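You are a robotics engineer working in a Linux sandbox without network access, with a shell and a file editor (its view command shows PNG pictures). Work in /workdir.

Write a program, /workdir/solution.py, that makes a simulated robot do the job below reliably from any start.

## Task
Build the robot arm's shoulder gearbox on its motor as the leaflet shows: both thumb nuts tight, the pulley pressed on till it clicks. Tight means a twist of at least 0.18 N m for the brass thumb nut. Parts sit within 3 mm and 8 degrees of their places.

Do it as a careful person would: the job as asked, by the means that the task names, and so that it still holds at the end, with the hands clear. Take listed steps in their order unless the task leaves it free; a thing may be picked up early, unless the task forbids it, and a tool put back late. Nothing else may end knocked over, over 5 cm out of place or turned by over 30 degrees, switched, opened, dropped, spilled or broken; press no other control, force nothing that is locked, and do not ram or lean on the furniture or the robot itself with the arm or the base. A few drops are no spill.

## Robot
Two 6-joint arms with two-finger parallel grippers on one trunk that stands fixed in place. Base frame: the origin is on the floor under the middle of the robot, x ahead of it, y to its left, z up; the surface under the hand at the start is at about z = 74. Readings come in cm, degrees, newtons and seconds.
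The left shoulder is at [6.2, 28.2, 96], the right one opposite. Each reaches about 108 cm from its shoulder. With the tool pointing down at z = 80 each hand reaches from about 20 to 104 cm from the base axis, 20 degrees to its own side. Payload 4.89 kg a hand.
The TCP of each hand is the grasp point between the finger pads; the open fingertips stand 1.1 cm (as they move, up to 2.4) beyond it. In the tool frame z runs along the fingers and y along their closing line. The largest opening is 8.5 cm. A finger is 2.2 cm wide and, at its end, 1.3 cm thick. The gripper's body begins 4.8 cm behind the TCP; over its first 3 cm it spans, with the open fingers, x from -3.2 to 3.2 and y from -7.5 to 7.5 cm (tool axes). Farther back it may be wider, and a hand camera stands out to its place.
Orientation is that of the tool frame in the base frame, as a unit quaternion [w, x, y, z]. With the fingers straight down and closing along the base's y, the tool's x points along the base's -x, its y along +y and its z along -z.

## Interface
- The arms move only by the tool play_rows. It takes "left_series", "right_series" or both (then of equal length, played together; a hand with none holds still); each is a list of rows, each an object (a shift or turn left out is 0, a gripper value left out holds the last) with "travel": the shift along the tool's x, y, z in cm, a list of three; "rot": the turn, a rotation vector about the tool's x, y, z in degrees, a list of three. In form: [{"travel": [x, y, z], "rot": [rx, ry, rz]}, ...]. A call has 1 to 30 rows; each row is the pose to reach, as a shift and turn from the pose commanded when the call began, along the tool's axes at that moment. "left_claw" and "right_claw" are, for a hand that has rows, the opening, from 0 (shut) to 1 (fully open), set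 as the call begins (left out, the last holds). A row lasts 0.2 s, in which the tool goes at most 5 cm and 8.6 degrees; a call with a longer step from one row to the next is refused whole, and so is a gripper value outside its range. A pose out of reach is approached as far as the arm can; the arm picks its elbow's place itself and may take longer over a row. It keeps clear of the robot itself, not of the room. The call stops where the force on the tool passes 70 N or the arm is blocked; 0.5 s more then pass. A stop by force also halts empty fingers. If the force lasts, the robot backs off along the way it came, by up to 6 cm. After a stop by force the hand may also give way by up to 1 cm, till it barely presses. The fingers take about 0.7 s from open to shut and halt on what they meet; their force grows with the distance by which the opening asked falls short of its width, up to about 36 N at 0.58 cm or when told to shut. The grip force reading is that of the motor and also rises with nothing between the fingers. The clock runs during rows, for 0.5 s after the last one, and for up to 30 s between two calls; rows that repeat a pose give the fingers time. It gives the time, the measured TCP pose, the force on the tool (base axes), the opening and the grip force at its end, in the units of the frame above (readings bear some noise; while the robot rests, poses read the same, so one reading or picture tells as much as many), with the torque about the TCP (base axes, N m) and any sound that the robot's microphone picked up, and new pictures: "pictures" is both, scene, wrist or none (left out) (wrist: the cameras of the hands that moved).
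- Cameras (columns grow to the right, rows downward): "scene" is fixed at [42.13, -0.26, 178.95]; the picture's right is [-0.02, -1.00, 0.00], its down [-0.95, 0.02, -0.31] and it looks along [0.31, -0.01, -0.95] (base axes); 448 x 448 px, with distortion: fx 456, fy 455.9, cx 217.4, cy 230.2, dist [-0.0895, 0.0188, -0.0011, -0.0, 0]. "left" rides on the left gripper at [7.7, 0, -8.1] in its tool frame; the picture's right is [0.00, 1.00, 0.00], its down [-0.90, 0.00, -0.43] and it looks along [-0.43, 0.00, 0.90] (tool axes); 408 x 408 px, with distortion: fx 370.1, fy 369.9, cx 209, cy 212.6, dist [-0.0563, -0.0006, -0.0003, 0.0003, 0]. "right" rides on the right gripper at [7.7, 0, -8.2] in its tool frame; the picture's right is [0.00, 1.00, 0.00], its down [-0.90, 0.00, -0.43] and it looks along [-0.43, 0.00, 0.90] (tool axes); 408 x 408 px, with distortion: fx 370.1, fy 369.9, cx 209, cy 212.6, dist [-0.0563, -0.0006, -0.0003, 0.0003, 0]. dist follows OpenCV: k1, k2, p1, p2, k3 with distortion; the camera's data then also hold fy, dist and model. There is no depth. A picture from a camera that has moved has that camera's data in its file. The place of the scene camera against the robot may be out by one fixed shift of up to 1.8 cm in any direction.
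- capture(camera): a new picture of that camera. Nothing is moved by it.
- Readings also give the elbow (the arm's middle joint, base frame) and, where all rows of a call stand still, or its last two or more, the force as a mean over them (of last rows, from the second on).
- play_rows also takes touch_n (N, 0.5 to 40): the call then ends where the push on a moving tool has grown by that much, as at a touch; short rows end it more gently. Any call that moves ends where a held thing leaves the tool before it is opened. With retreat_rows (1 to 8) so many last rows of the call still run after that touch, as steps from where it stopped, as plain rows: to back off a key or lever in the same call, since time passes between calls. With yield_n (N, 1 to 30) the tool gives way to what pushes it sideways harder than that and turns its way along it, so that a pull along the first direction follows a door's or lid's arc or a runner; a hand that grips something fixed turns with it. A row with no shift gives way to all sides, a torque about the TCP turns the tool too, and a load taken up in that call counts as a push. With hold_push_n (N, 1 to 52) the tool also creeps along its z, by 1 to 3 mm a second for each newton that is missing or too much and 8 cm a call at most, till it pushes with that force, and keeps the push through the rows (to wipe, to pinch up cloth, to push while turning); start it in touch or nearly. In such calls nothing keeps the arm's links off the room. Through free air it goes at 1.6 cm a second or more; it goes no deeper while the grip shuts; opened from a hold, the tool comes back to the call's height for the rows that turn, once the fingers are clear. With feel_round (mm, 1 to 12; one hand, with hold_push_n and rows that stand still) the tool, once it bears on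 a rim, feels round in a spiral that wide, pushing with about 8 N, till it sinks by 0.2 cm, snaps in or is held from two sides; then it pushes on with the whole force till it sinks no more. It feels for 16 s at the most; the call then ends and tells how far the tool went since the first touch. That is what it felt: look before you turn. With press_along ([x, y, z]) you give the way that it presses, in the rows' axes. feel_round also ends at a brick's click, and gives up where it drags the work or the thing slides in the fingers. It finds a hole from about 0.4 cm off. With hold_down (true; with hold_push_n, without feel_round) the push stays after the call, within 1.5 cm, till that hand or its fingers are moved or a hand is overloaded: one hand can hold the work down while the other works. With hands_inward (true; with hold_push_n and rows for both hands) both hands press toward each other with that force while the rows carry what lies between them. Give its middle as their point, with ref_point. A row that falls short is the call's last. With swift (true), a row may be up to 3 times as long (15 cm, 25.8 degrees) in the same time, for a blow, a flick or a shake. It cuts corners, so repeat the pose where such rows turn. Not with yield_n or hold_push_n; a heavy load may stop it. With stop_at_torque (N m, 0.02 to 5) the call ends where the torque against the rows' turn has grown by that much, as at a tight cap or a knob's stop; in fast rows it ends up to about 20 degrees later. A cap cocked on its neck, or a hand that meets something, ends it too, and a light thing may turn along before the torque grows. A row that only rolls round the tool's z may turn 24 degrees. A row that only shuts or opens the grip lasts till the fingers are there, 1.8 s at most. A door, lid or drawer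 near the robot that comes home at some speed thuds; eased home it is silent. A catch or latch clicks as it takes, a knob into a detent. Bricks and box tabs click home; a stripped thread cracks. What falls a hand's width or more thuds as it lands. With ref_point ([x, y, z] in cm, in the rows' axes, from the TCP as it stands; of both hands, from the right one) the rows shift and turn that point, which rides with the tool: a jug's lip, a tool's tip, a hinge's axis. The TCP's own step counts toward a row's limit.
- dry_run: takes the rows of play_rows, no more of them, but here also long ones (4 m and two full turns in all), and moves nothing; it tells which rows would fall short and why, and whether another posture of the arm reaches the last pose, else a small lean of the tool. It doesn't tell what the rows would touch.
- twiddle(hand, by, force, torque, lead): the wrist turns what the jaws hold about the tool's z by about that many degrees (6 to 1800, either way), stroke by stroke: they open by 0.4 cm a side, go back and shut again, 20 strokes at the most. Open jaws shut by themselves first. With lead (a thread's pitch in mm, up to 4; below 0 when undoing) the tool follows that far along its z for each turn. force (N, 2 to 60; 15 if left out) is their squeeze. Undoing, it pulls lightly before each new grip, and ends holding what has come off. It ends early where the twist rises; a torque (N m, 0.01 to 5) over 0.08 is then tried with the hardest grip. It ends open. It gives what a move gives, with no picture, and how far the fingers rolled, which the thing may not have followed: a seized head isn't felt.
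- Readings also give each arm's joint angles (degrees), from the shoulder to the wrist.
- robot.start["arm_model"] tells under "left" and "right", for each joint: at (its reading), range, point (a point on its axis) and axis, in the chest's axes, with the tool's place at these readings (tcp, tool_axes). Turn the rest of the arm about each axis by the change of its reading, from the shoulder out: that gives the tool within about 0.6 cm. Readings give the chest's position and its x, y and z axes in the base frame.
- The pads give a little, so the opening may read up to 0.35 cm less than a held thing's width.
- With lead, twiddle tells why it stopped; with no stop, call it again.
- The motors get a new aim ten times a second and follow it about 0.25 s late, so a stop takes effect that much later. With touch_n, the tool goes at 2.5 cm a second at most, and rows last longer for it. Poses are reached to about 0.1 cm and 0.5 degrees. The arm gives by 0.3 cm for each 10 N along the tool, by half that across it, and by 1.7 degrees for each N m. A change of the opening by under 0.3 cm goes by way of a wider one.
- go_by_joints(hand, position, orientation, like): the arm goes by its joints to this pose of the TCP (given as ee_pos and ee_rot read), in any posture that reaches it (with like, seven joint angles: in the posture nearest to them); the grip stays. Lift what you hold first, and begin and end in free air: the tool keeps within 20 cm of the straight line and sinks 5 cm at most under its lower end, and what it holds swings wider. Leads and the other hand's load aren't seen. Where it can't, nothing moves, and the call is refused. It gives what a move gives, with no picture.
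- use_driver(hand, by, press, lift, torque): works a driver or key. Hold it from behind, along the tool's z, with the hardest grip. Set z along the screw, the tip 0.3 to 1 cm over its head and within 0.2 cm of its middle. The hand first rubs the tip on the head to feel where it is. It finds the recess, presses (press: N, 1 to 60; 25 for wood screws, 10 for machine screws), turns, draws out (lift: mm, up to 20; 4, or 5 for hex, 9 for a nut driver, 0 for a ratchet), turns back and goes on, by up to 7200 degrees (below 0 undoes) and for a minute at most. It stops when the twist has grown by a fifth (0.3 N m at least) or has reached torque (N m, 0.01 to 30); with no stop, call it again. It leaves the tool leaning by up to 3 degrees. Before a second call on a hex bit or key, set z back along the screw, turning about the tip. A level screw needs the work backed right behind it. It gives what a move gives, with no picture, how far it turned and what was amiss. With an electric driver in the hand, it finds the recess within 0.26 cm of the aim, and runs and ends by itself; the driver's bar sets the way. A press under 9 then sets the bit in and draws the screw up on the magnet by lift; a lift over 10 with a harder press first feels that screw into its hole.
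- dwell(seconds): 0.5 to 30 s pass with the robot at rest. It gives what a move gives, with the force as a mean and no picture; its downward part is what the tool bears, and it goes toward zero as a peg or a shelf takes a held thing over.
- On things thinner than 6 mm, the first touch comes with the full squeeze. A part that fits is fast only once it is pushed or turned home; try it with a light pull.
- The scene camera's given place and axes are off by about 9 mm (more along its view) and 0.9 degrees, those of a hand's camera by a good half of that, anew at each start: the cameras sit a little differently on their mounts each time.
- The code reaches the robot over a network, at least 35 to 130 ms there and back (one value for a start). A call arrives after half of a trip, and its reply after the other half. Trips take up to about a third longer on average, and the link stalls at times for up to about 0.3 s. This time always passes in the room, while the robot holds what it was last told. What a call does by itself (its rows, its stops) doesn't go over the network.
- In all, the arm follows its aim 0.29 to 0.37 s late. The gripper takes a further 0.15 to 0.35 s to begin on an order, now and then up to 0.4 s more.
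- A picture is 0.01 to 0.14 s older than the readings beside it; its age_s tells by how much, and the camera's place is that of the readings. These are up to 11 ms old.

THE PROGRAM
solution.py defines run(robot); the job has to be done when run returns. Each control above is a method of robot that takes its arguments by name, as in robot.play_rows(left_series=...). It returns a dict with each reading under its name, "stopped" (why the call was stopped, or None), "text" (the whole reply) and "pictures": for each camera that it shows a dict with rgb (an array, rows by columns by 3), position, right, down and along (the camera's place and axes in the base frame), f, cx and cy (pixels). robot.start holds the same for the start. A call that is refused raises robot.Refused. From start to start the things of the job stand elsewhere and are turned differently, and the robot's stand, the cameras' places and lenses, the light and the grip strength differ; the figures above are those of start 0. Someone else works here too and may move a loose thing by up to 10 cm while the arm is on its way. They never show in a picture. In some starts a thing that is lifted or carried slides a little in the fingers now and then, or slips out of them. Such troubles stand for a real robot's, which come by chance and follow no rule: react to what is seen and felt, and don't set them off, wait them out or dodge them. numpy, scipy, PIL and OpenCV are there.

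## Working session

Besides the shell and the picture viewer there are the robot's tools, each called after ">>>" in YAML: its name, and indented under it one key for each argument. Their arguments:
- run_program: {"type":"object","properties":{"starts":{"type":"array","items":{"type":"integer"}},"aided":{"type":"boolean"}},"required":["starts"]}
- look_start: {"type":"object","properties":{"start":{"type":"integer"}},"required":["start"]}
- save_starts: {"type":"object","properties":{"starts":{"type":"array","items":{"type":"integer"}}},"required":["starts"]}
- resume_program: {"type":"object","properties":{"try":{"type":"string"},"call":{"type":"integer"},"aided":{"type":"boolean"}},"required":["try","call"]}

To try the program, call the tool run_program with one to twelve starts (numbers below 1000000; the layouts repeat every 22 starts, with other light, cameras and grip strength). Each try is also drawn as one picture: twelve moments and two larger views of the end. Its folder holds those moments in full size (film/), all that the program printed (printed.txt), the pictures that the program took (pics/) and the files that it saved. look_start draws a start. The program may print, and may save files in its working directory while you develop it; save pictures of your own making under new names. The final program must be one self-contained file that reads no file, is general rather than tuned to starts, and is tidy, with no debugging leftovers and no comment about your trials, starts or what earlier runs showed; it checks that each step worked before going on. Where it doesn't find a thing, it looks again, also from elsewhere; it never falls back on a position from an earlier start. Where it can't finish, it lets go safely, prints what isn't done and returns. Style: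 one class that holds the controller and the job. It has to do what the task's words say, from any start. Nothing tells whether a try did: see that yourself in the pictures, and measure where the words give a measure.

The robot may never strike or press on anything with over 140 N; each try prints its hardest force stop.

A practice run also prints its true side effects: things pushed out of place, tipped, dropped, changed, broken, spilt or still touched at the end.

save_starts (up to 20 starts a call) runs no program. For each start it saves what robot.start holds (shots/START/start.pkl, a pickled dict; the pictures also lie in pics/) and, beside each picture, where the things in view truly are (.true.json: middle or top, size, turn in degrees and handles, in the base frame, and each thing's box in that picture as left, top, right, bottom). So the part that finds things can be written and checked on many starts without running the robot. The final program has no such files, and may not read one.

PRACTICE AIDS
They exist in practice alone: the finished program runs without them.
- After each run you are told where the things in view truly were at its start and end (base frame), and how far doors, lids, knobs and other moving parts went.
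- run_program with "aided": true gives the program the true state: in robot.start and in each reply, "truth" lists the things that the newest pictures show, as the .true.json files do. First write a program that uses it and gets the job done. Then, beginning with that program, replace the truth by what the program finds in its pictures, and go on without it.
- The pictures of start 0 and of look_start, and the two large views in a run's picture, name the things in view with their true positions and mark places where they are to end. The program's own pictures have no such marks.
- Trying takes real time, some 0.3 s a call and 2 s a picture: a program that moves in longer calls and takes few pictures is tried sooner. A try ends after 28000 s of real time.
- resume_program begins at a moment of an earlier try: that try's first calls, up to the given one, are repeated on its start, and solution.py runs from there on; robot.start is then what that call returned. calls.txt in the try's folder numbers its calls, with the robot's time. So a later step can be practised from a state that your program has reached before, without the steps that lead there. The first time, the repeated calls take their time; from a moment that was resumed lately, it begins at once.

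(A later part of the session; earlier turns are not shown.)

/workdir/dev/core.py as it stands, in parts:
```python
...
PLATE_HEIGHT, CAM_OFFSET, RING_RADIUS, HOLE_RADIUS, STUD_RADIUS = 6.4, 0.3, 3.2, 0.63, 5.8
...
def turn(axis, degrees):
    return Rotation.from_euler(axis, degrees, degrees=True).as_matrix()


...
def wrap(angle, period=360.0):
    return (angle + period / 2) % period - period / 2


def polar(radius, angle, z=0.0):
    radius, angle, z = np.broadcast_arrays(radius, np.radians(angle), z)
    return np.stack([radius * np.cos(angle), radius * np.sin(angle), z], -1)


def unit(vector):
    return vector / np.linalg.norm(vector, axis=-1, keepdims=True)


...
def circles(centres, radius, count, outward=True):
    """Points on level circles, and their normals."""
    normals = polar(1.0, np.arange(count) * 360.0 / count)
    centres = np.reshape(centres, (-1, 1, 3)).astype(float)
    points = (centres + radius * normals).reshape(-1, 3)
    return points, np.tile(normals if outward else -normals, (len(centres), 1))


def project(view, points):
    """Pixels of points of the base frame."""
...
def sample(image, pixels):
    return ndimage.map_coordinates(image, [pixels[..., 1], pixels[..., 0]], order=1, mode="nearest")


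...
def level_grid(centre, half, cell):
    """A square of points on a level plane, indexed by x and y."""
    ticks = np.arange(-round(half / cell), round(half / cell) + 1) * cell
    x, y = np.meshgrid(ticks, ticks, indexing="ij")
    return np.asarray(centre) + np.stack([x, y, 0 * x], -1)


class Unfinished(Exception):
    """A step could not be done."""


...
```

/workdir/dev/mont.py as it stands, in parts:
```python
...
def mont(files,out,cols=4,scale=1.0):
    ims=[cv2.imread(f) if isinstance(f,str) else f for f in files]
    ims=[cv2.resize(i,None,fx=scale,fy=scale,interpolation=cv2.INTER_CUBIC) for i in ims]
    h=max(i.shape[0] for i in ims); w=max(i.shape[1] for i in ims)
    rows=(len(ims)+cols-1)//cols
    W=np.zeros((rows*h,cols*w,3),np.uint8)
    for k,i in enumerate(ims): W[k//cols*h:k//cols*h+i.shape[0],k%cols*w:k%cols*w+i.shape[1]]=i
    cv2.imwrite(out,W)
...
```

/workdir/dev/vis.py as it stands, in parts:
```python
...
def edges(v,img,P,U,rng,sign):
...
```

>>> run_program:
  starts: [1,7,15,6]

```text
start 1: the program ran to its end; ended at 133 s after 79 calls; force stops 0; side effects: none; picture: runs/009_start1/film.png
truly, at the start (base frame, cm): steel bearing middle [90.7, 24.0, 74.6], turned -66.0 degrees; steel bearing middle [66.4, -6.9, 74.6], turned -164.0 degrees; orange lobed disc middle [95.0, 13.7, 74.6], turned -56.0 degrees; steel ring pin middle [93.0, -15.7, 75.7], turned -38.0 degrees; steel ring pin middle [89.8, -20.8, 75.7], turned 92.0 degrees; steel ring pin middle [78.4, -34.3, 75.7], turned 5.0 degrees; steel ring pin middle [81.2, -12.1, 75.7], turned 175.0 degrees; steel ring pin middle [98.0, 0.1, 75.7], turned -87.0 degrees; steel ring pin middle [85.6, -13.7, 75.7], turned -79.0 degrees; steel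 ring pin middle [74.1, -31.5, 74.6], turned -2.0 degrees; teal output rotor middle [64.4, 8.5, 76.8], turned 11.0 degrees; white gearbox cover middle [86.3, 35.8, 74.8], turned -6.0 degrees; brass thumb nut middle [69.4, 1.1, 74.7], turned -44.0 degrees; brass thumb nut middle [98.1, -25.8, 74.7], turned -136.0 degrees; white timing pulley middle [93.5, -9.8, 74.9], turned 111.0 degrees; shoulder motor middle [81.0, 0.0, 79.3], turned -90.0 degrees
truly, at the end (base frame, cm): steel bearing middle [90.7, 24.0, 74.6], turned -66.0 degrees; steel bearing middle [66.4, -6.9, 74.6], turned -164.0 degrees; orange lobed disc middle [95.0, 13.7, 74.6], turned -56.0 degrees; steel ring pin middle [93.0, -15.7, 75.7], turned -38.0 degrees; steel ring pin middle [89.8, -20.8, 75.7], turned 92.0 degrees; steel ring pin middle [78.4, -34.3, 75.7], turned 5.0 degrees; steel ring pin middle [81.2, -12.1, 75.7], turned 175.0 degrees; steel ring pin middle [98.0, 0.1, 75.7], turned -87.0 degrees; steel ring pin middle [85.6, -13.7, 75.7], turned -79.0 degrees; steel ring pin middle [74.1, -31.5, 74.6], turned -2.0 degrees; teal output rotor middle [64.4, 8.5, 76.8], turned 11.0 degrees; white gearbox cover middle [86.3, 35.8, 74.8], turned -6.0 degrees; brass thumb nut middle [69.4, 1.1, 74.7], turned -44.0 degrees; brass thumb nut middle [98.1, -25.8, 74.7], turned -136.0 degrees; white timing pulley middle [93.5, -9.8, 74.9], turned 111.0 degrees; box of wood screws middle [120.0, 46.0, 76.6], turned -83.0 degrees

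start 7: the program ran to its end; ended at 126 s after 76 calls; force stops 0; side effects: none; picture: runs/009_start7/film.png
truly, at the start (base frame, cm): steel bearing middle [72.4, 19.6, 74.6], turned 160.0 degrees; steel bearing middle [74.2, 29.6, 74.6], turned -142.0 degrees; orange lobed disc middle [81.5, 39.0, 74.6], turned -14.0 degrees; steel ring pin middle [86.5, -10.8, 75.7], turned -62.0 degrees; steel ring pin middle [72.3, -17.3, 75.7], turned -48.0 degrees; steel ring pin middle [78.5, 22.2, 75.7], turned 13.0 degrees; steel ring pin middle [68.9, -10.3, 75.7], turned -156.0 degrees; steel ring pin middle [85.4, -3.9, 75.7], turned 77.0 degrees; steel ring pin middle [86.6, 25.0, 75.7], turned 21.0 degrees; steel ring pin middle [82.2, 25.8, 75.7], turned -175.0 degrees; teal output rotor middle [70.9, 9.3, 76.8], turned -93.0 degrees; white gearbox cover middle [106.7, 37.1, 74.8], turned -9.0 degrees; brass thumb nut middle [72.6, 2.0, 74.7], turned 82.0 degrees; brass thumb nut middle [99.7, 5.4, 74.7], turned 114.0 degrees; white timing pulley middle [100.2, -7.8, 74.9], turned 168.0 degrees
truly, at the end (base frame, cm): steel bearing middle [72.4, 19.6, 74.6], turned 160.0 degrees; steel bearing middle [74.2, 29.6, 74.6], turned -142.0 degrees; orange lobed disc middle [81.5, 39.0, 74.6], turned -14.0 degrees; steel ring pin middle [86.5, -10.8, 75.7], turned -62.0 degrees; steel ring pin middle [72.3, -17.3, 75.7], turned -48.0 degrees; steel ring pin middle [78.5, 22.2, 75.7], turned 13.0 degrees; steel ring pin middle [68.9, -10.3, 75.7], turned -156.0 degrees; steel ring pin middle [85.4, -3.9, 75.7], turned 77.0 degrees; steel ring pin middle [86.6, 25.0, 75.7], turned 21.0 degrees; steel ring pin middle [82.2, 25.8, 75.7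], turned -175.0 degrees; teal output rotor middle [70.9, 9.3, 76.8], turned -93.0 degrees; white gearbox cover middle [106.7, 37.1, 74.8], turned -9.0 degrees; brass thumb nut middle [72.6, 2.0, 74.7], turned 82.0 degrees; brass thumb nut middle [99.7, 5.4, 74.7], turned 114.0 degrees; white timing pulley middle [100.2, -7.8, 74.9], turned 168.0 degrees; shoulder motor middle [86.0, 10.0, 79.3], turned -90.0 degrees

start 15: the program ran to its end; ended at 129 s after 77 calls; force stops 0; side effects: none; picture: runs/009_start15/film.png
truly, at the start (base frame, cm): steel bearing middle [72.5, -11.2, 74.6], turned 68.0 degrees; steel bearing middle [75.0, 8.2, 74.6], turned -106.0 degrees; orange lobed disc middle [79.0, 32.7, 74.6], turned -64.0 degrees; steel ring pin middle [71.8, -2.5, 75.7], turned -109.0 degrees; steel ring pin middle [70.6, -6.4, 75.7], turned 50.0 degrees; steel ring pin middle [89.5, -10.6, 75.7], turned -177.0 degrees; steel ring pin middle [68.8, -12.2, 75.7], turned -89.0 degrees; steel ring pin middle [99.1, 10.7, 75.7], turned -12.0 degrees; steel ring pin middle [95.0, -16.7, 75.7], turned -36.0 degrees; steel ring pin middle [83.2, -29.0, 75.7], turned 10.0 degrees; teal output rotor middle [74.6, 14.5, 76.8], turned 76.0 degrees; white gearbox cover middle [94.6, 23.3, 74.8], turned -98.0 degrees; brass thumb nut middle [91.8, -26.3, 74.7], turned -166.0 degrees; brass thumb nut middle [89.1, -16.0, 74.7], turned 1.0 degrees; white timing pulley middle [109.3, -16.8, 74.9], turned -45.0 degrees; shoulder motor middle [86.0, 5.0, 79.3], turned -90.0 degrees
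truly, at the end (base frame, cm): steel bearing middle [72.5, -11.2, 74.6], turned 68.0 degrees; steel bearing middle [75.0, 8.2, 74.6], turned -106.0 degrees; orange lobed disc middle [79.0, 32.7, 74.6], turned -64.0 degrees; steel ring pin middle [71.8, -2.5, 75.7], turned -109.0 degrees; steel ring pin middle [70.6, -6.4, 75.7], turned 50.0 degrees; steel ring pin middle [89.5, -10.6, 75.7], turned -177.0 degrees; steel ring pin middle [68.8, -12.2, 75.7], turned -89.0 degrees; steel ring pin middle [99.1, 10.7, 75.7], turned -12.0 degrees; steel ring pin middle [95.0, -16.7, 75.7], turned -36.0 degrees; steel ring pin middle [83.2, -29.0, 75.7], turned 10.0 degrees; teal output rotor middle [74.6, 14.5, 76.8], turned 76.0 degrees; white gearbox cover middle [94.6, 23.3, 74.8], turned -98.0 degrees; brass thumb nut middle [91.8, -26.3, 74.7], turned -166.0 degrees; brass thumb nut middle [89.1, -16.0, 74.7], turned 1.0 degrees; white timing pulley middle [109.3, -16.8, 74.9], turned -45.0 degrees; shoulder motor middle [86.0, 5.0, 79.3], turned -90.0 degrees

start 6: the program ran to its end; ended at 144 s after 79 calls; force stops 0; side effects: none; picture: runs/009_start6/film.png
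truly, at the start (base frame, cm): steel bearing middle [74.6, 22.4, 74.6], turned -160.0 degrees; steel bearing middle [72.5, 27.9, 74.6], turned 43.0 degrees; orange lobed disc middle [65.5, 1.3, 74.6], turned 148.0 degrees; steel ring pin middle [68.7, -11.6, 75.7], turned -76.0 degrees; steel ring pin middle [91.7, -31.6, 75.7], turned -41.0 degrees; steel ring pin middle [80.8, 13.8, 75.7], turned -126.0 degrees; steel ring pin middle [70.8, -6.6, 75.7], turned 16.0 degrees; steel ring pin middle [87.6, -35.0, 75.7], turned -129.0 degrees; steel ring pin middle [87.3, -11.0, 75.7], turned -164.0 degrees; steel ring pin middle [77.5, -37.5, 75.7], turned 166.0 degrees; teal output rotor middle [92.2, -3.3, 76.8], turned 167.0 degrees; white gearbox cover middle [89.9, 24.9, 74.8], turned -105.0 degrees; brass thumb nut middle [85.9, -27.8, 74.7], turned -69.0 degrees; brass thumb nut middle [91.7, -13.1, 74.7], turned 180.0 degrees; white timing pulley middle [81.7, -14.5, 74.9], turned -83.0 degrees; shoulder motor middle [81.0, 0.0, 79.3], turned -90.0 degrees
truly, at the end (base frame, cm): steel bearing middle [74.6, 22.4, 74.6], turned -160.0 degrees; steel bearing middle [72.5, 27.9, 74.6], turned 43.0 degrees; orange lobed disc middle [65.5, 1.3, 74.6], turned 148.0 degrees; steel ring pin middle [68.7, -11.6, 75.7], turned -76.0 degrees; steel ring pin middle [91.7, -31.6, 75.7], turned -41.0 degrees; steel ring pin middle [80.8, 13.8, 75.7], turned -126.0 degrees; steel ring pin middle [70.8, -6.6, 75.7], turned 16.0 degrees; steel ring pin middle [87.6, -35.0, 75.7], turned -129.0 degrees; steel ring pin middle [87.3, -11.0, 75.7], turned -164.0 degrees; steel ring pin middle [77.5, -37.5, 75.7], turned 166.0 degrees; teal output rotor middle [92.2,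 -3.3, 76.8], turned 167.0 degrees; white gearbox cover middle [89.9, 24.9, 74.8], turned -105.0 degrees; brass thumb nut middle [85.9, -27.8, 74.7], turned -69.0 degrees; brass thumb nut middle [91.7, -13.1, 74.7], turned 180.0 degrees; white timing pulley middle [81.7, -14.5, 74.9], turned -83.0 degrees; box of wood screws middle [120.0, 46.0, 76.6], turned -83.0 degrees
```

```bash
cd /workdir; tail -qn2 runs/009*/out.txt
```

```text
18 namespace(place=array([81.001,  0.001, 80.351]), yaw=np.float64(-90.1486726532884)) {'left': array([-0.036, -0.126,  1.118, -0.1  ,  0.225,  0.065]), 'right': array([-0.073, -0.086, -0.195, -0.381, -0.149, -0.187])} 0.30871014876010616 163.37170100212097
9693.400077819824 216.7958061695099 {'pic': 70.831782579422, 'move': 138.84434247016907} 8.070619126
18 namespace(place=array([85.997,  4.996, 80.406]), yaw=np.float64(-90.00800971455665)) {'left': array([ 0.454, -0.343,  0.093, -0.123,  0.012,  0.116]), 'right': array([ 0.243, -0.441, -0.018, -0.289, -0.029, -0.339])} 0.30030617632130757 166.64224791526794
9693.925822973251 216.57357001304626 {'pic': 72.92999339103699, 'move': 136.02990818023682} 8.849072592
18 namespace(place=array([80.989, -0.01 , 80.367]), yaw=np.float64(-89.97239775944674)) {'left': array([-0.092,  0.201, -0.132, -0.154,  0.173,  0.052]), 'right': array([ 0.175,  0.205, -0.703,  0.432,  0.045, -0.635])} 0.29563361197121896 168.72876858711243
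9692.721176147461 231.37294578552246 {'pic': 75.64175510406494, 'move': 148.2416970729828} 8.561537289
18 namespace(place=array([86.002, 10.013, 80.397]), yaw=np.float64(-89.75084411392473)) {'left': array([-0.241,  0.307,  0.199,  0.473,  0.063, -0.536]), 'right': array([ 0.016, -0.695,  0.464,  0.207, -0.139,  0.265])} 0.3887218707495104 157.3540210723877
9694.860713720322 208.84615015983582 {'pic': 71.02765798568726, 'move': 129.98815512657166} 9.006172491
```

```bash
cd /workdir/dev; cat > truth.py <<'E'
import json,glob,pickle
def truth(st):
    T={}
    for i in (st%22,st%22+22):
        for f in glob.glob(f'/workdir/shots/{i}/pics/*.true.json'):
            for t in json.load(open(f))['things']: T[(t['name'],tuple(t['centre']))]=t
    return list(T.values())
def load(path):
    import numpy as np
    D=pickle.load(open(path,'rb'))
    for v in D['V']: v.rgb=v.rgb.astype(np.float32); v.clear=v.clear.astype(np.float32)
    return D
E
python - <<'E'
from truth import *; from mont import mont; import numpy as np
ims=[]
for st in (15,6):
    D=pickle.load(open(f'../runs/009_start{st}/log.pkl','rb'))
    ims+=[(v.rgb*(0.5+0.5*v.clear[...,None])).astype(np.uint8)[::-1,::-1,::-1].copy() for v in D['V'][-8:]]
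mont(ims,'/tmp/a.png',4,1.0)
print([len(truth(i)) for i in range(22)])
E
```

```text
[16, 16, 16, 16, 16, 16, 16, 15, 16, 16, 16, 16, 16, 16, 15, 16, 16, 16, 16, 16, 16, 14]
```

View /tmp/a.png

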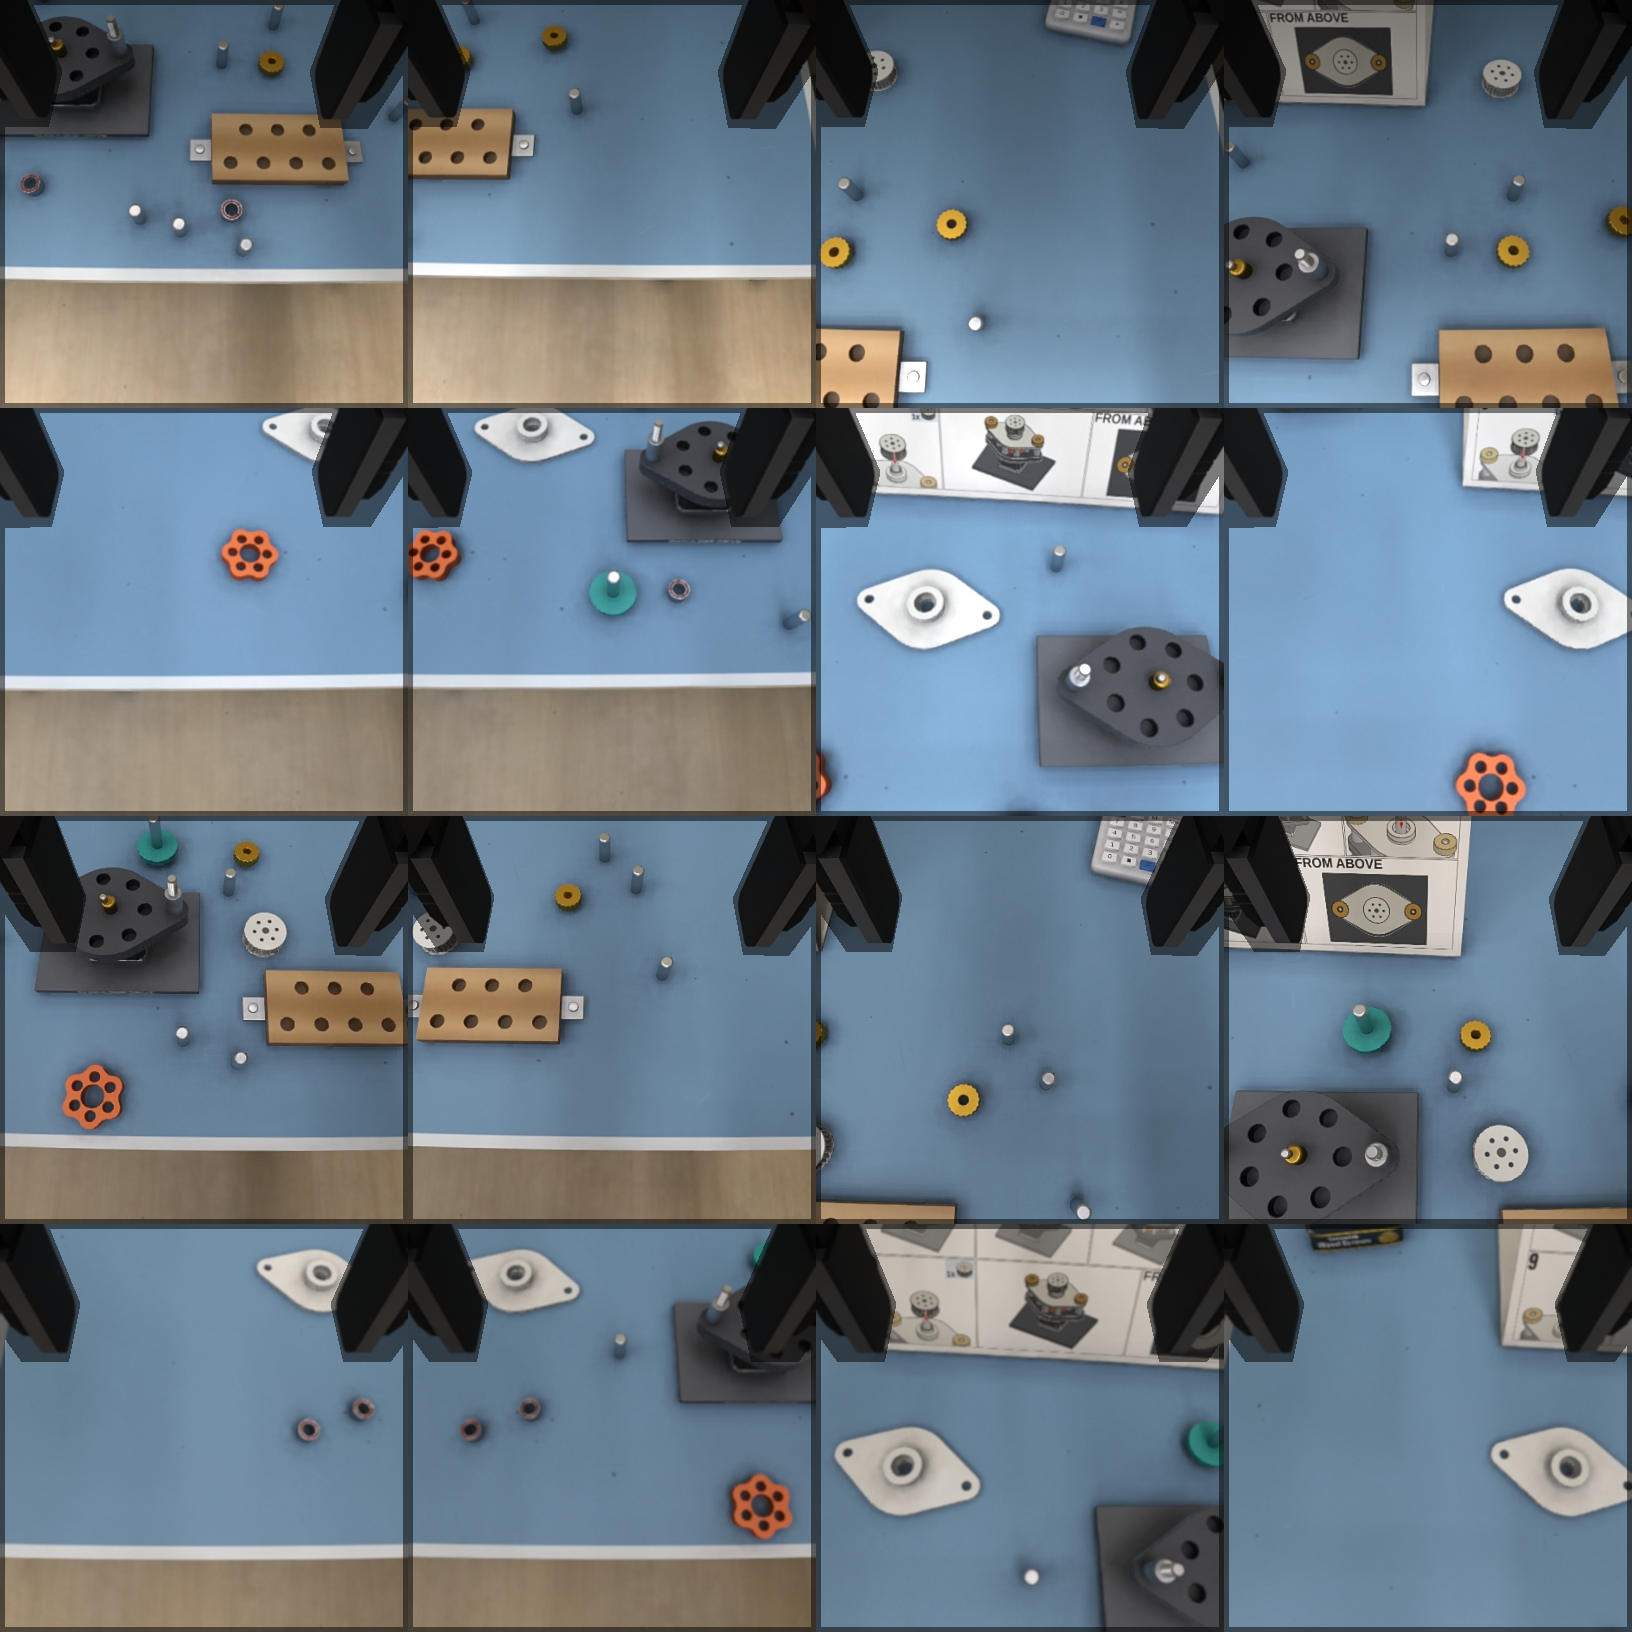

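```bash
cd /workdir/dev; cat > col.py <<'E'
from core import *; from truth import *; from mont import mont
import glob,collections
np.set_printoptions(precision=2,suppress=True,linewidth=200)
S=collections.defaultdict(list); ims=[]
spec={'pin':(0.25,3.4),'bearing':(0.81,1.3),'disc':(2.32,1.2),'rotor':(1.7,1.4),'cover':(3.3,0.55),'nut':(0.9,1.4),'pulley':(1.7,1.8)}
for f in glob.glob('../runs/00[89]*/log.pkl'):
    st=int(f.split('start')[1].split('/')[0]); D=load(f); T=truth(st)
    for v in D['V'][2:]:
        rgb=v.rgb+4; m=(rgb[...,2]>1.15*rgb[...,0])&(rgb[...,2]>rgb[...,1])&(v.clear>0); t=np.median(rgb[m],0); S['tab'].append(np.log(t/t[1]))
        L=np.log(cv2.GaussianBlur(rgb,(0,0),0.8)/t); F=[L[...,0],L[...,0]-L[...,2],L[...,1]-.5*(L[...,0]+L[...,2])]
        S['table']+=list(np.stack([x[m][::500] for x in F],-1))
        for th in T+[dict(name='x wood',centre=[D['motor'].place[0]-6,D['motor'].place[1]-21.5,0],tilt=0),dict(name='x base',centre=[D['motor'].place[0]-4.5,D['motor'].place[1]-6.5,0],tilt=0)]:
            k=th['name'].split()[-1]; c=np.array(th['centre'],float)
            if k=='motor': continue
            if th['tilt']:
                if sample(v.clear,project(v,c[None]))[0]>0.99: ims.append(cv2.remap(v.rgb,*np.moveaxis(project(v,level_grid(c,5,0.05)).astype(np.float32),-1,0),cv2.INTER_CUBIC).clip(0,255).astype(np.uint8)[::-1,::-1,::-1].copy())
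                continue
            r,z=spec.get(k,(0.3,2.0 if k=='wood' else .6)); c[2]=74+z; uv=project(v,circles(c,r,12)[0])
            if sample(v.clear,uv).min()<0.99 or (c-v.position)[2]/np.linalg.norm(c-v.position)>-0.65: continue
            S[k].append([np.median(sample(x,uv)) for x in F])
for k,a in S.items(): print(k,len(a),*[np.percentile(np.array(a)[:,i],[3,15,50,85,97]) for i in range(3)])
mont(ims[:18],'/tmp/a.png',9)
E
python col.py
```

```text
tab 130 [-0.32 -0.31 -0.25 -0.23 -0.21] [0. 0. 0. 0. 0.] [0.15 0.16 0.18 0.22 0.24]
table 26922 [-0.6  -0.21 -0.    0.09  0.21] [-0.03 -0.01  0.    0.03  0.36] [-0.05 -0.02 -0.    0.01  0.02]
pin 150 [-0.02  0.25  0.46  0.81  0.92] [0.38 0.41 0.46 0.52 0.57] [-0.05 -0.04 -0.03 -0.01 -0.  ]
nut 66 [0.24 0.3  0.41 0.75 0.91] [1.52 1.66 1.77 1.84 1.95] [0.31 0.35 0.37 0.39 0.42]
base 101 [-0.38 -0.23 -0.11 -0.01  0.15] [0.34 0.35 0.36 0.37 0.37] [-0.06 -0.06 -0.05 -0.05 -0.03]
bearing 32 [-0.07  0.01  0.13  0.22  0.3 ] [0.52 0.54 0.59 0.7  0.74] [-0.21 -0.19 -0.15 -0.13 -0.12]
rotor 23 [-0.74 -0.69 -0.57 -0.39 -0.32] [-0.53 -0.5  -0.42 -0.28 -0.25] [0.31 0.32 0.41 0.46 0.46]
wood 10 [0.24 0.29 0.37 0.44 0.63] [0.93 0.93 0.99 1.06 1.06] [0.   0.   0.01 0.03 0.04]
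pulley 14 [0.56 0.64 0.7  0.72 0.73] [0.45 0.45 0.47 0.48 0.48] [-0.03 -0.03 -0.03 -0.02 -0.02]
disc 17 [0.49 0.55 0.6  0.66 0.69] [1.34 1.35 1.44 1.54 1.59] [-0.15 -0.14 -0.13 -0.12 -0.11]
cover 10 [0.59 0.6  0.64 0.67 0.69] [0.45 0.45 0.46 0.46 0.46] [-0.04 -0.04 -0.03 -0.03 -0.03]
```

View /tmp/a.png

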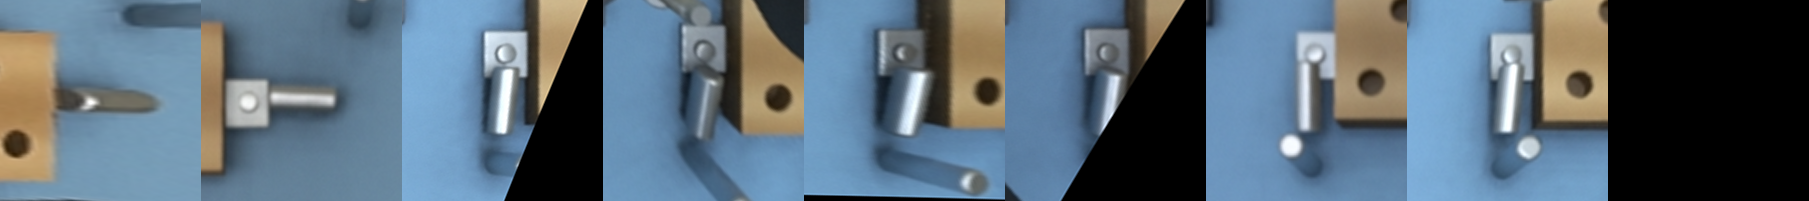

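```bash
cd /workdir/dev; python - <<'E'
s=open('core.py').read()
i=s.index('class Unfinished'); open('a_head.py','w').write(s[:i]); open('c_class.py','w').write(s[i:])
E
cat > b_parts.py <<'E'
def joined(*outlines):
    return tuple(np.concatenate(arrays) for arrays in zip(*outlines))


def lozenge(middle, end, z):
    """The outline of the cover or of the motor's plate: a middle circle tapering to two ends."""
    flank = np.degrees(np.arccos((middle - end) / STUD_RADIUS))
    share = np.linspace(0.0, 1.0, 8)[1:-1, None]
    points, normals = [], []
    for angle in np.arange(0.0, 360.0, 15.0):
        at_end = abs(wrap(angle, 180.0)) < flank
        centre = [np.sign(np.cos(np.radians(angle))) * STUD_RADIUS * at_end, 0.0, z]
        points.append([centre + polar(end if at_end else middle, angle)])
        normals.append([polar(1.0, angle)])
    for angle in (flank, -flank, 180 + flank, 180 - flank):
        tip = polar(end, angle, z) + [np.sign(np.cos(np.radians(angle))) * STUD_RADIUS, 0.0, 0.0]
        points.append(share * tip + (1 - share) * polar(middle, angle, z))
        normals.append(np.tile(polar(1.0, angle), (len(share), 1)))
    return np.concatenate(points), np.concatenate(normals)


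def lobes(z):
    """The outline of the six-lobed disc: a cycloid less the radius of the ring pins."""
    t = np.arange(72) * 5.0
    path = polar(RING_RADIUS, t, z) + polar(CAM_OFFSET, 7 * t)
    normals = unit(polar(RING_RADIUS, t) + polar(7 * CAM_OFFSET, 7 * t))
    return path - 0.68 * normals, normals


def bar(length, width, z):
    """The outline of a rectangle that lies along x."""
    sides = [([x, s * width / 2, z], [0.0, s, 0.0]) for x in np.linspace(-0.42, 0.42, 10) * length for s in (1, -1)]
    ends = [([s * length / 2, y, z], [s, 0.0, 0.0]) for y in np.linspace(-0.3, 0.3, 6) * width for s in (1, -1)]
    return tuple(np.array(column) for column in zip(*(sides + ends)))


# The loose parts. A part's place is the middle of its foot. The face is what it is matched by and
# the outline what it is measured by; period is the turn that makes it look the same (0: round);
# width is what the fingers close on, grip their height over the foot, across their directions.
PARTS = {
    "cover": Record(count=1, colour="white", radius=7.0, height=1.6, period=180, width=3.4, grip=0.75, across=None,
                    face=joined(lozenge(4.1, 1.2, 0.6), circles([[STUD_RADIUS, 0, 0.6], [-STUD_RADIUS, 0, 0.6]], 0.47, 16, False))),
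    "pulley": Record(count=1, colour="white", radius=2.1, height=1.8, period=60, width=4.2, grip=0.2, across=None,
                     face=circles([0, 0, 1.8], 2.1, 48)),
    "disc": Record(count=1, colour="orange", radius=2.8, height=1.2, period=60, width=5.1, grip=0.25, across=30,
                   face=joined(lobes(1.2), circles([0, 0, 1.2], 1.03, 24, False),
                               circles(polar(1.7, np.arange(6) * 60.0, 1.2), 0.52, 12, False))),
    "rotor": Record(count=1, colour="teal", radius=2.2, height=5.5, period=60, width=1.2, grip=2.4, across=None,
                    face=circles([0, 0, 1.4], 2.2, 48)),
    "nut": Record(count=2, colour="brass", radius=1.4, height=1.4, period=0, width=2.75, grip=0.3, across=None,
                  face=joined(circles([0, 0, 1.4], 1.35, 36), circles([0, 0, 1.4], 0.42, 24, False))),
    "bearing": Record(count=2, colour="red", radius=1.0, height=1.3, period=0, width=2.0, grip=0.3, across=None,
                      face=circles([0, 0, 1.3], 0.81, 36)),
    "pin": Record(count=7, colour="steel", radius=0.6, height=3.4, period=0, width=1.2, grip=2.35, across=None,
                  face=circles([0, 0, 3.36], 0.54, 32)),
    "lying pin": Record(count=0, colour="steel", radius=1.8, height=1.4, period=180, width=3.4, grip=0.6, across=0,
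                        face=bar(3.4, 0.95, 0.9)),
}


def ramp(value, zero, one):
    return np.clip((value - zero) / (one - zero), 0.0, 1.0)


def sort_colours(view):
    """Gives the view its colours against the table's: masks for matching, shades for edges."""
    rgb = view.rgb + 4.0
    bluish = (rgb[..., 2] > 1.25 * rgb[..., 0]) & (rgb[..., 2] > rgb[..., 1]) & (view.clear > 0)
    table = np.median(rgb[bluish], 0) if bluish.sum() > 2000 else np.array([92.0, 120.0, 145.0])
    red, green, blue = np.moveaxis(np.log(cv2.GaussianBlur(rgb, (0, 0), 0.8) / table), -1, 0)
    warm, verdant = red - blue, green - (red + blue) / 2
    grey = ramp(warm, 0.15, 0.35) * ramp(warm, 0.85, 0.7) * ramp(abs(verdant + 0.03), 0.13, 0.08)
    view.masks = {
        "table": ramp(abs(warm), 0.2, 0.12) * ramp(abs(verdant), 0.12, 0.07),
        "steel": grey * ramp(red, -0.35, -0.1),
        "white": grey * ramp(red, 0.15, 0.35),
        "orange": ramp(warm, 1.0, 1.2) * ramp(verdant, 0.02, -0.05),
        "brass": ramp(warm, 1.1, 1.4) * ramp(verdant, 0.12, 0.22),
        "teal": ramp(warm, 0.1, -0.1) * ramp(verdant, 0.12, 0.25),
        "red": ramp(warm, 0.25, 0.45) * ramp(warm, 1.4, 1.1) * ramp(verdant, -0.06, -0.13),
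        "wood": ramp(warm, 0.7, 0.85) * ramp(warm, 1.45, 1.25) * ramp(abs(verdant - 0.02), 0.14, 0.09),
    }
    red, green, blue = np.moveaxis(100.0 * rgb / table, -1, 0)
    view.shades = {"steel": red, "white": red, "orange": red - 0.5 * blue, "brass": red - blue,
                   "teal": 1.5 * green - red - 0.5 * blue, "red": 2 * (red - green)}


def stencil(kind, yaw, cell):
    """A filter that answers 1 where the part's face lies, turned by the yaw."""
    spec = PARTS[kind]
    points, normals = (array @ turn("z", yaw).T for array in spec.face)
    middle = int((spec.radius + 0.9) / cell)
    kernel = np.zeros((2 * middle + 1,) * 2, np.float32)
    taps = ((0.0, 1.0), (-0.48, -0.5), (0.48, -0.5)) if kind == "bearing" else ((-0.22, 1.0), (0.25, -1.0))
    for offset, weight in taps:
        at = (points + offset * normals)[:, :2] / cell + middle
        low, rest = np.floor(at).astype(int), at % 1.0
        for corner in ((0, 0), (0, 1), (1, 0), (1, 1)):
            np.add.at(kernel, tuple((low + corner).T), weight * (1 - abs(rest - corner)).prod(1) / len(points))
    return kernel


def overlay(views, grid, colours):
    """The colours' masks at the grid's points, as a mean over the views that see them, and the views' weight."""
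    total, weight = np.zeros((len(colours),) + grid.shape[:2], np.float32), np.zeros(grid.shape[:2], np.float32)
    for view in views:
        u, v = np.moveaxis(project(view, grid).astype(np.float32), -1, 0)
        steep = -unit(grid - view.position)[..., 2]
        seen = cv2.remap(view.clear, u, v, cv2.INTER_NEAREST) * ramp(steep, 0.5, 1.0).astype(np.float32) ** 2
        weight += seen
        for layer, colour in zip(total, colours):
            layer += seen * cv2.remap(view.masks[colour].astype(np.float32), u, v, cv2.INTER_LINEAR)
    return total / np.maximum(weight, 1e-3), weight


def match(views, kind, grid, cell):
    """How well a part of the kind, standing at each of the grid's points, explains the views; and its yaw."""
    spec = PARTS[kind]
    (mask,), _ = overlay(views, grid + [0.0, 0.0, spec.face[0][0, 2]], [spec.colour])
    yaws = [0.0] if kind in ("pulley", "rotor") or not spec.period else np.arange(0.0, spec.period, 4.0)
    best, best_yaw = np.full(mask.shape, -1.0, np.float32), np.zeros(mask.shape)
    for yaw in yaws:
        score = cv2.filter2D(mask, -1, stencil(kind, yaw, cell), borderType=cv2.BORDER_CONSTANT)
        best_yaw[score > best] = yaw
        best = np.maximum(best, score)
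    return best, best_yaw


def hide(view, points):
    """Takes the convex outline of the points out of the view's clear area."""
    pixels = project(view, points).round().astype(np.int32)
    cv2.fillConvexPoly(view.clear, cv2.convexHull(pixels), 0.0)


E
cat > det.py <<'E'
exec(open('a_head.py').read()+open('b_parts.py').read())
from truth import *; import glob,time,sys
np.set_printoptions(precision=2,suppress=True,linewidth=200)
for f in sorted(glob.glob(sys.argv[1])):
    st=int(f.split('start')[1].split('/')[0]); D=load(f); T=truth(st); V=D['V'][-8:]; m=D['motor']; t0=time.time()
    for v in V:
        sort_colours(v)
        Rm=turn('z',m.yaw)
        hide(v,m.place+np.r_[lozenge(4.5,1.3,0)[0],lozenge(4.5,1.3,-2)[0]]@Rm.T)
        for s in (1,-1): hide(v,m.place+circles([[s*5.8,0,0],[s*5.8,0,4.5]],0.9,8)[0]@Rm.T)
    cell=0.15; grid=level_grid([87,4,74],56,cell)[150:-150]
    (tab,),w=overlay(V,grid,['table'])
    print('start',st)
    for k,spec in PARTS.items():
        sc,yaw=match(V,k,grid,cell)
        n=int((spec.radius+1.5)/cell)*2+1
        sc*=ramp(cv2.blur(tab,(n,n)),0.1,0.3)
        out=[]
        for i in range(spec.count+2):
            ij=np.unravel_index(sc.argmax(),sc.shape); p=grid[ij]
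            d=min([np.linalg.norm(np.array(t['centre'][:2])-p[:2]) for t in T if t['name'].split()[-1]==k.split()[-1] and (t['tilt']>0)==(k=='lying pin')]+[99])
            out.append('%.2f/%.2f'%(sc[ij],d) if d<1 else '%.2f X(%.0f,%.0f)'%(sc[ij],p[0],p[1])); sc[np.linalg.norm(grid-p,axis=2)<spec.radius*1.6]=0
        print('  ',k,*out)
    print(time.time()-t0)
E
python det.py '../runs/00[89]*/log.pkl'
```

```text
start 9
   cover 0.95/0.00 0.31 X(70,-12) 0.30 X(112,45)
   pulley 1.00/0.10 0.43 X(115,-34) 0.35 X(111,6)
   disc 0.61/0.10 0.04 X(93,25) 0.04 X(90,33)
   rotor 0.98/0.11 0.06 X(73,19) 0.06 X(74,14)
   nut 0.52/0.18 0.51/0.10 0.00 X(92,28) 0.00 X(91,26)
   bearing 0.91/0.07 0.83/0.00 0.29 X(93,28) 0.28 X(93,30)
   pin 0.99/0.07 0.99/0.07 0.99/0.07 0.98/0.10 0.96/0.11 0.64 X(77,-13) 0.59 X(115,-35) 0.58/0.21 0.58 X(117,48)
   lying pin 0.68/0.21 0.58 X(100,-44)
10.220166444778442
start 1
   cover 0.93/0.05 0.28 X(113,19) 0.28 X(106,-14)
   pulley 0.95/0.05 0.38 X(103,-18) 0.36 X(112,-42)
   disc 0.60/0.21 0.04 X(99,14) 0.04 X(97,10)
   rotor 0.96/0.05 0.03 X(66,6) 0.02 X(63,5)
   nut 0.65/0.14 0.51/0.16 0.09 X(117,43) 0.02 X(117,41)
   bearing 0.93/0.07 0.84/0.07 0.34 X(97,13) 0.33 X(97,15)
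   pin 0.99/0.07 0.98/0.11 0.98/0.10 0.98/0.07 0.97/0.05 0.96/0.10 0.78 X(73,-33) 0.61 X(62,-48) 0.60 X(117,22)
   lying pin 0.79/0.16 0.57 X(62,-48)
8.0579833984375
start 15
   cover 0.89/0.11 0.30 X(115,29) 0.25 X(111,7)
   pulley 0.98/0.07 0.37 X(107,-6) 0.35 X(108,10)
   disc 0.60/0.11 0.05 X(74,33) 0.05 X(77,37)
   rotor 0.87/0.10 0.05 X(77,12) 0.04 X(77,17)
   nut 0.75/0.00 0.64/0.05 0.00 X(77,-14) 0.00 X(77,-18)
   bearing 0.89/0.00 0.80/0.11 0.28 X(77,34) 0.26 X(81,31)
   pin 1.00/0.05 1.00/0.05 0.99/0.07 0.99/0.07 0.99/0.11 0.99/0.05 0.98/0.11 0.66 X(77,-8) 0.65 X(118,33)
   lying pin 0.61 X(118,-36) 0.56 X(120,33)
6.994574785232544
start 6
   cover 0.96/0.07 0.30 X(109,24) 0.25 X(115,-44)
   pulley 0.99/0.11 0.38 X(102,-10) 0.35 X(112,-42)
   disc 0.74/0.10 0.05 X(65,-3) 0.04 X(69,-1)
   rotor 0.82/0.11 0.01 X(93,0) 0.01 X(95,-5)
   nut 0.80/0.10 0.59/0.20 0.12 X(117,43) 0.01 X(116,41)
   bearing 0.91/0.07 0.84/0.07 0.34 X(64,2) 0.30 X(64,1)
   pin 0.99/0.15 0.99/0.15 0.99/0.07 0.99/0.21 0.98/0.16 0.98/0.15 0.97/0.11 0.63 X(62,-48) 0.61 X(117,32)
   lying pin 0.61 X(62,-48) 0.53 X(120,32)
7.359659910202026
start 7
   cover 0.99/0.07 0.27 X(112,23) 0.24 X(117,-11)
   pulley 0.99/0.05 0.38 X(116,-33) 0.36 X(115,-15)
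   disc 0.73/0.11 0.05 X(79,36) 0.04 X(86,38)
   rotor 0.92/0.07 0.03 X(74,10) 0.03 X(72,6)
   nut 0.64/0.05 0.46/0.14 0.00 X(73,-8) 0.00 X(99,15)
   bearing 0.92/0.07 0.86/0.05 0.32 X(80,38) 0.28 X(81,40)
   pin 0.99/0.07 0.98/0.00 0.98/0.10 0.98/0.11 0.98/0.11 0.98/0.14 0.96/0.16 0.73 X(101,-48) 0.63 X(116,-40)
   lying pin 0.76 X(101,-49) 0.60 X(117,-31)
7.183642148971558
```

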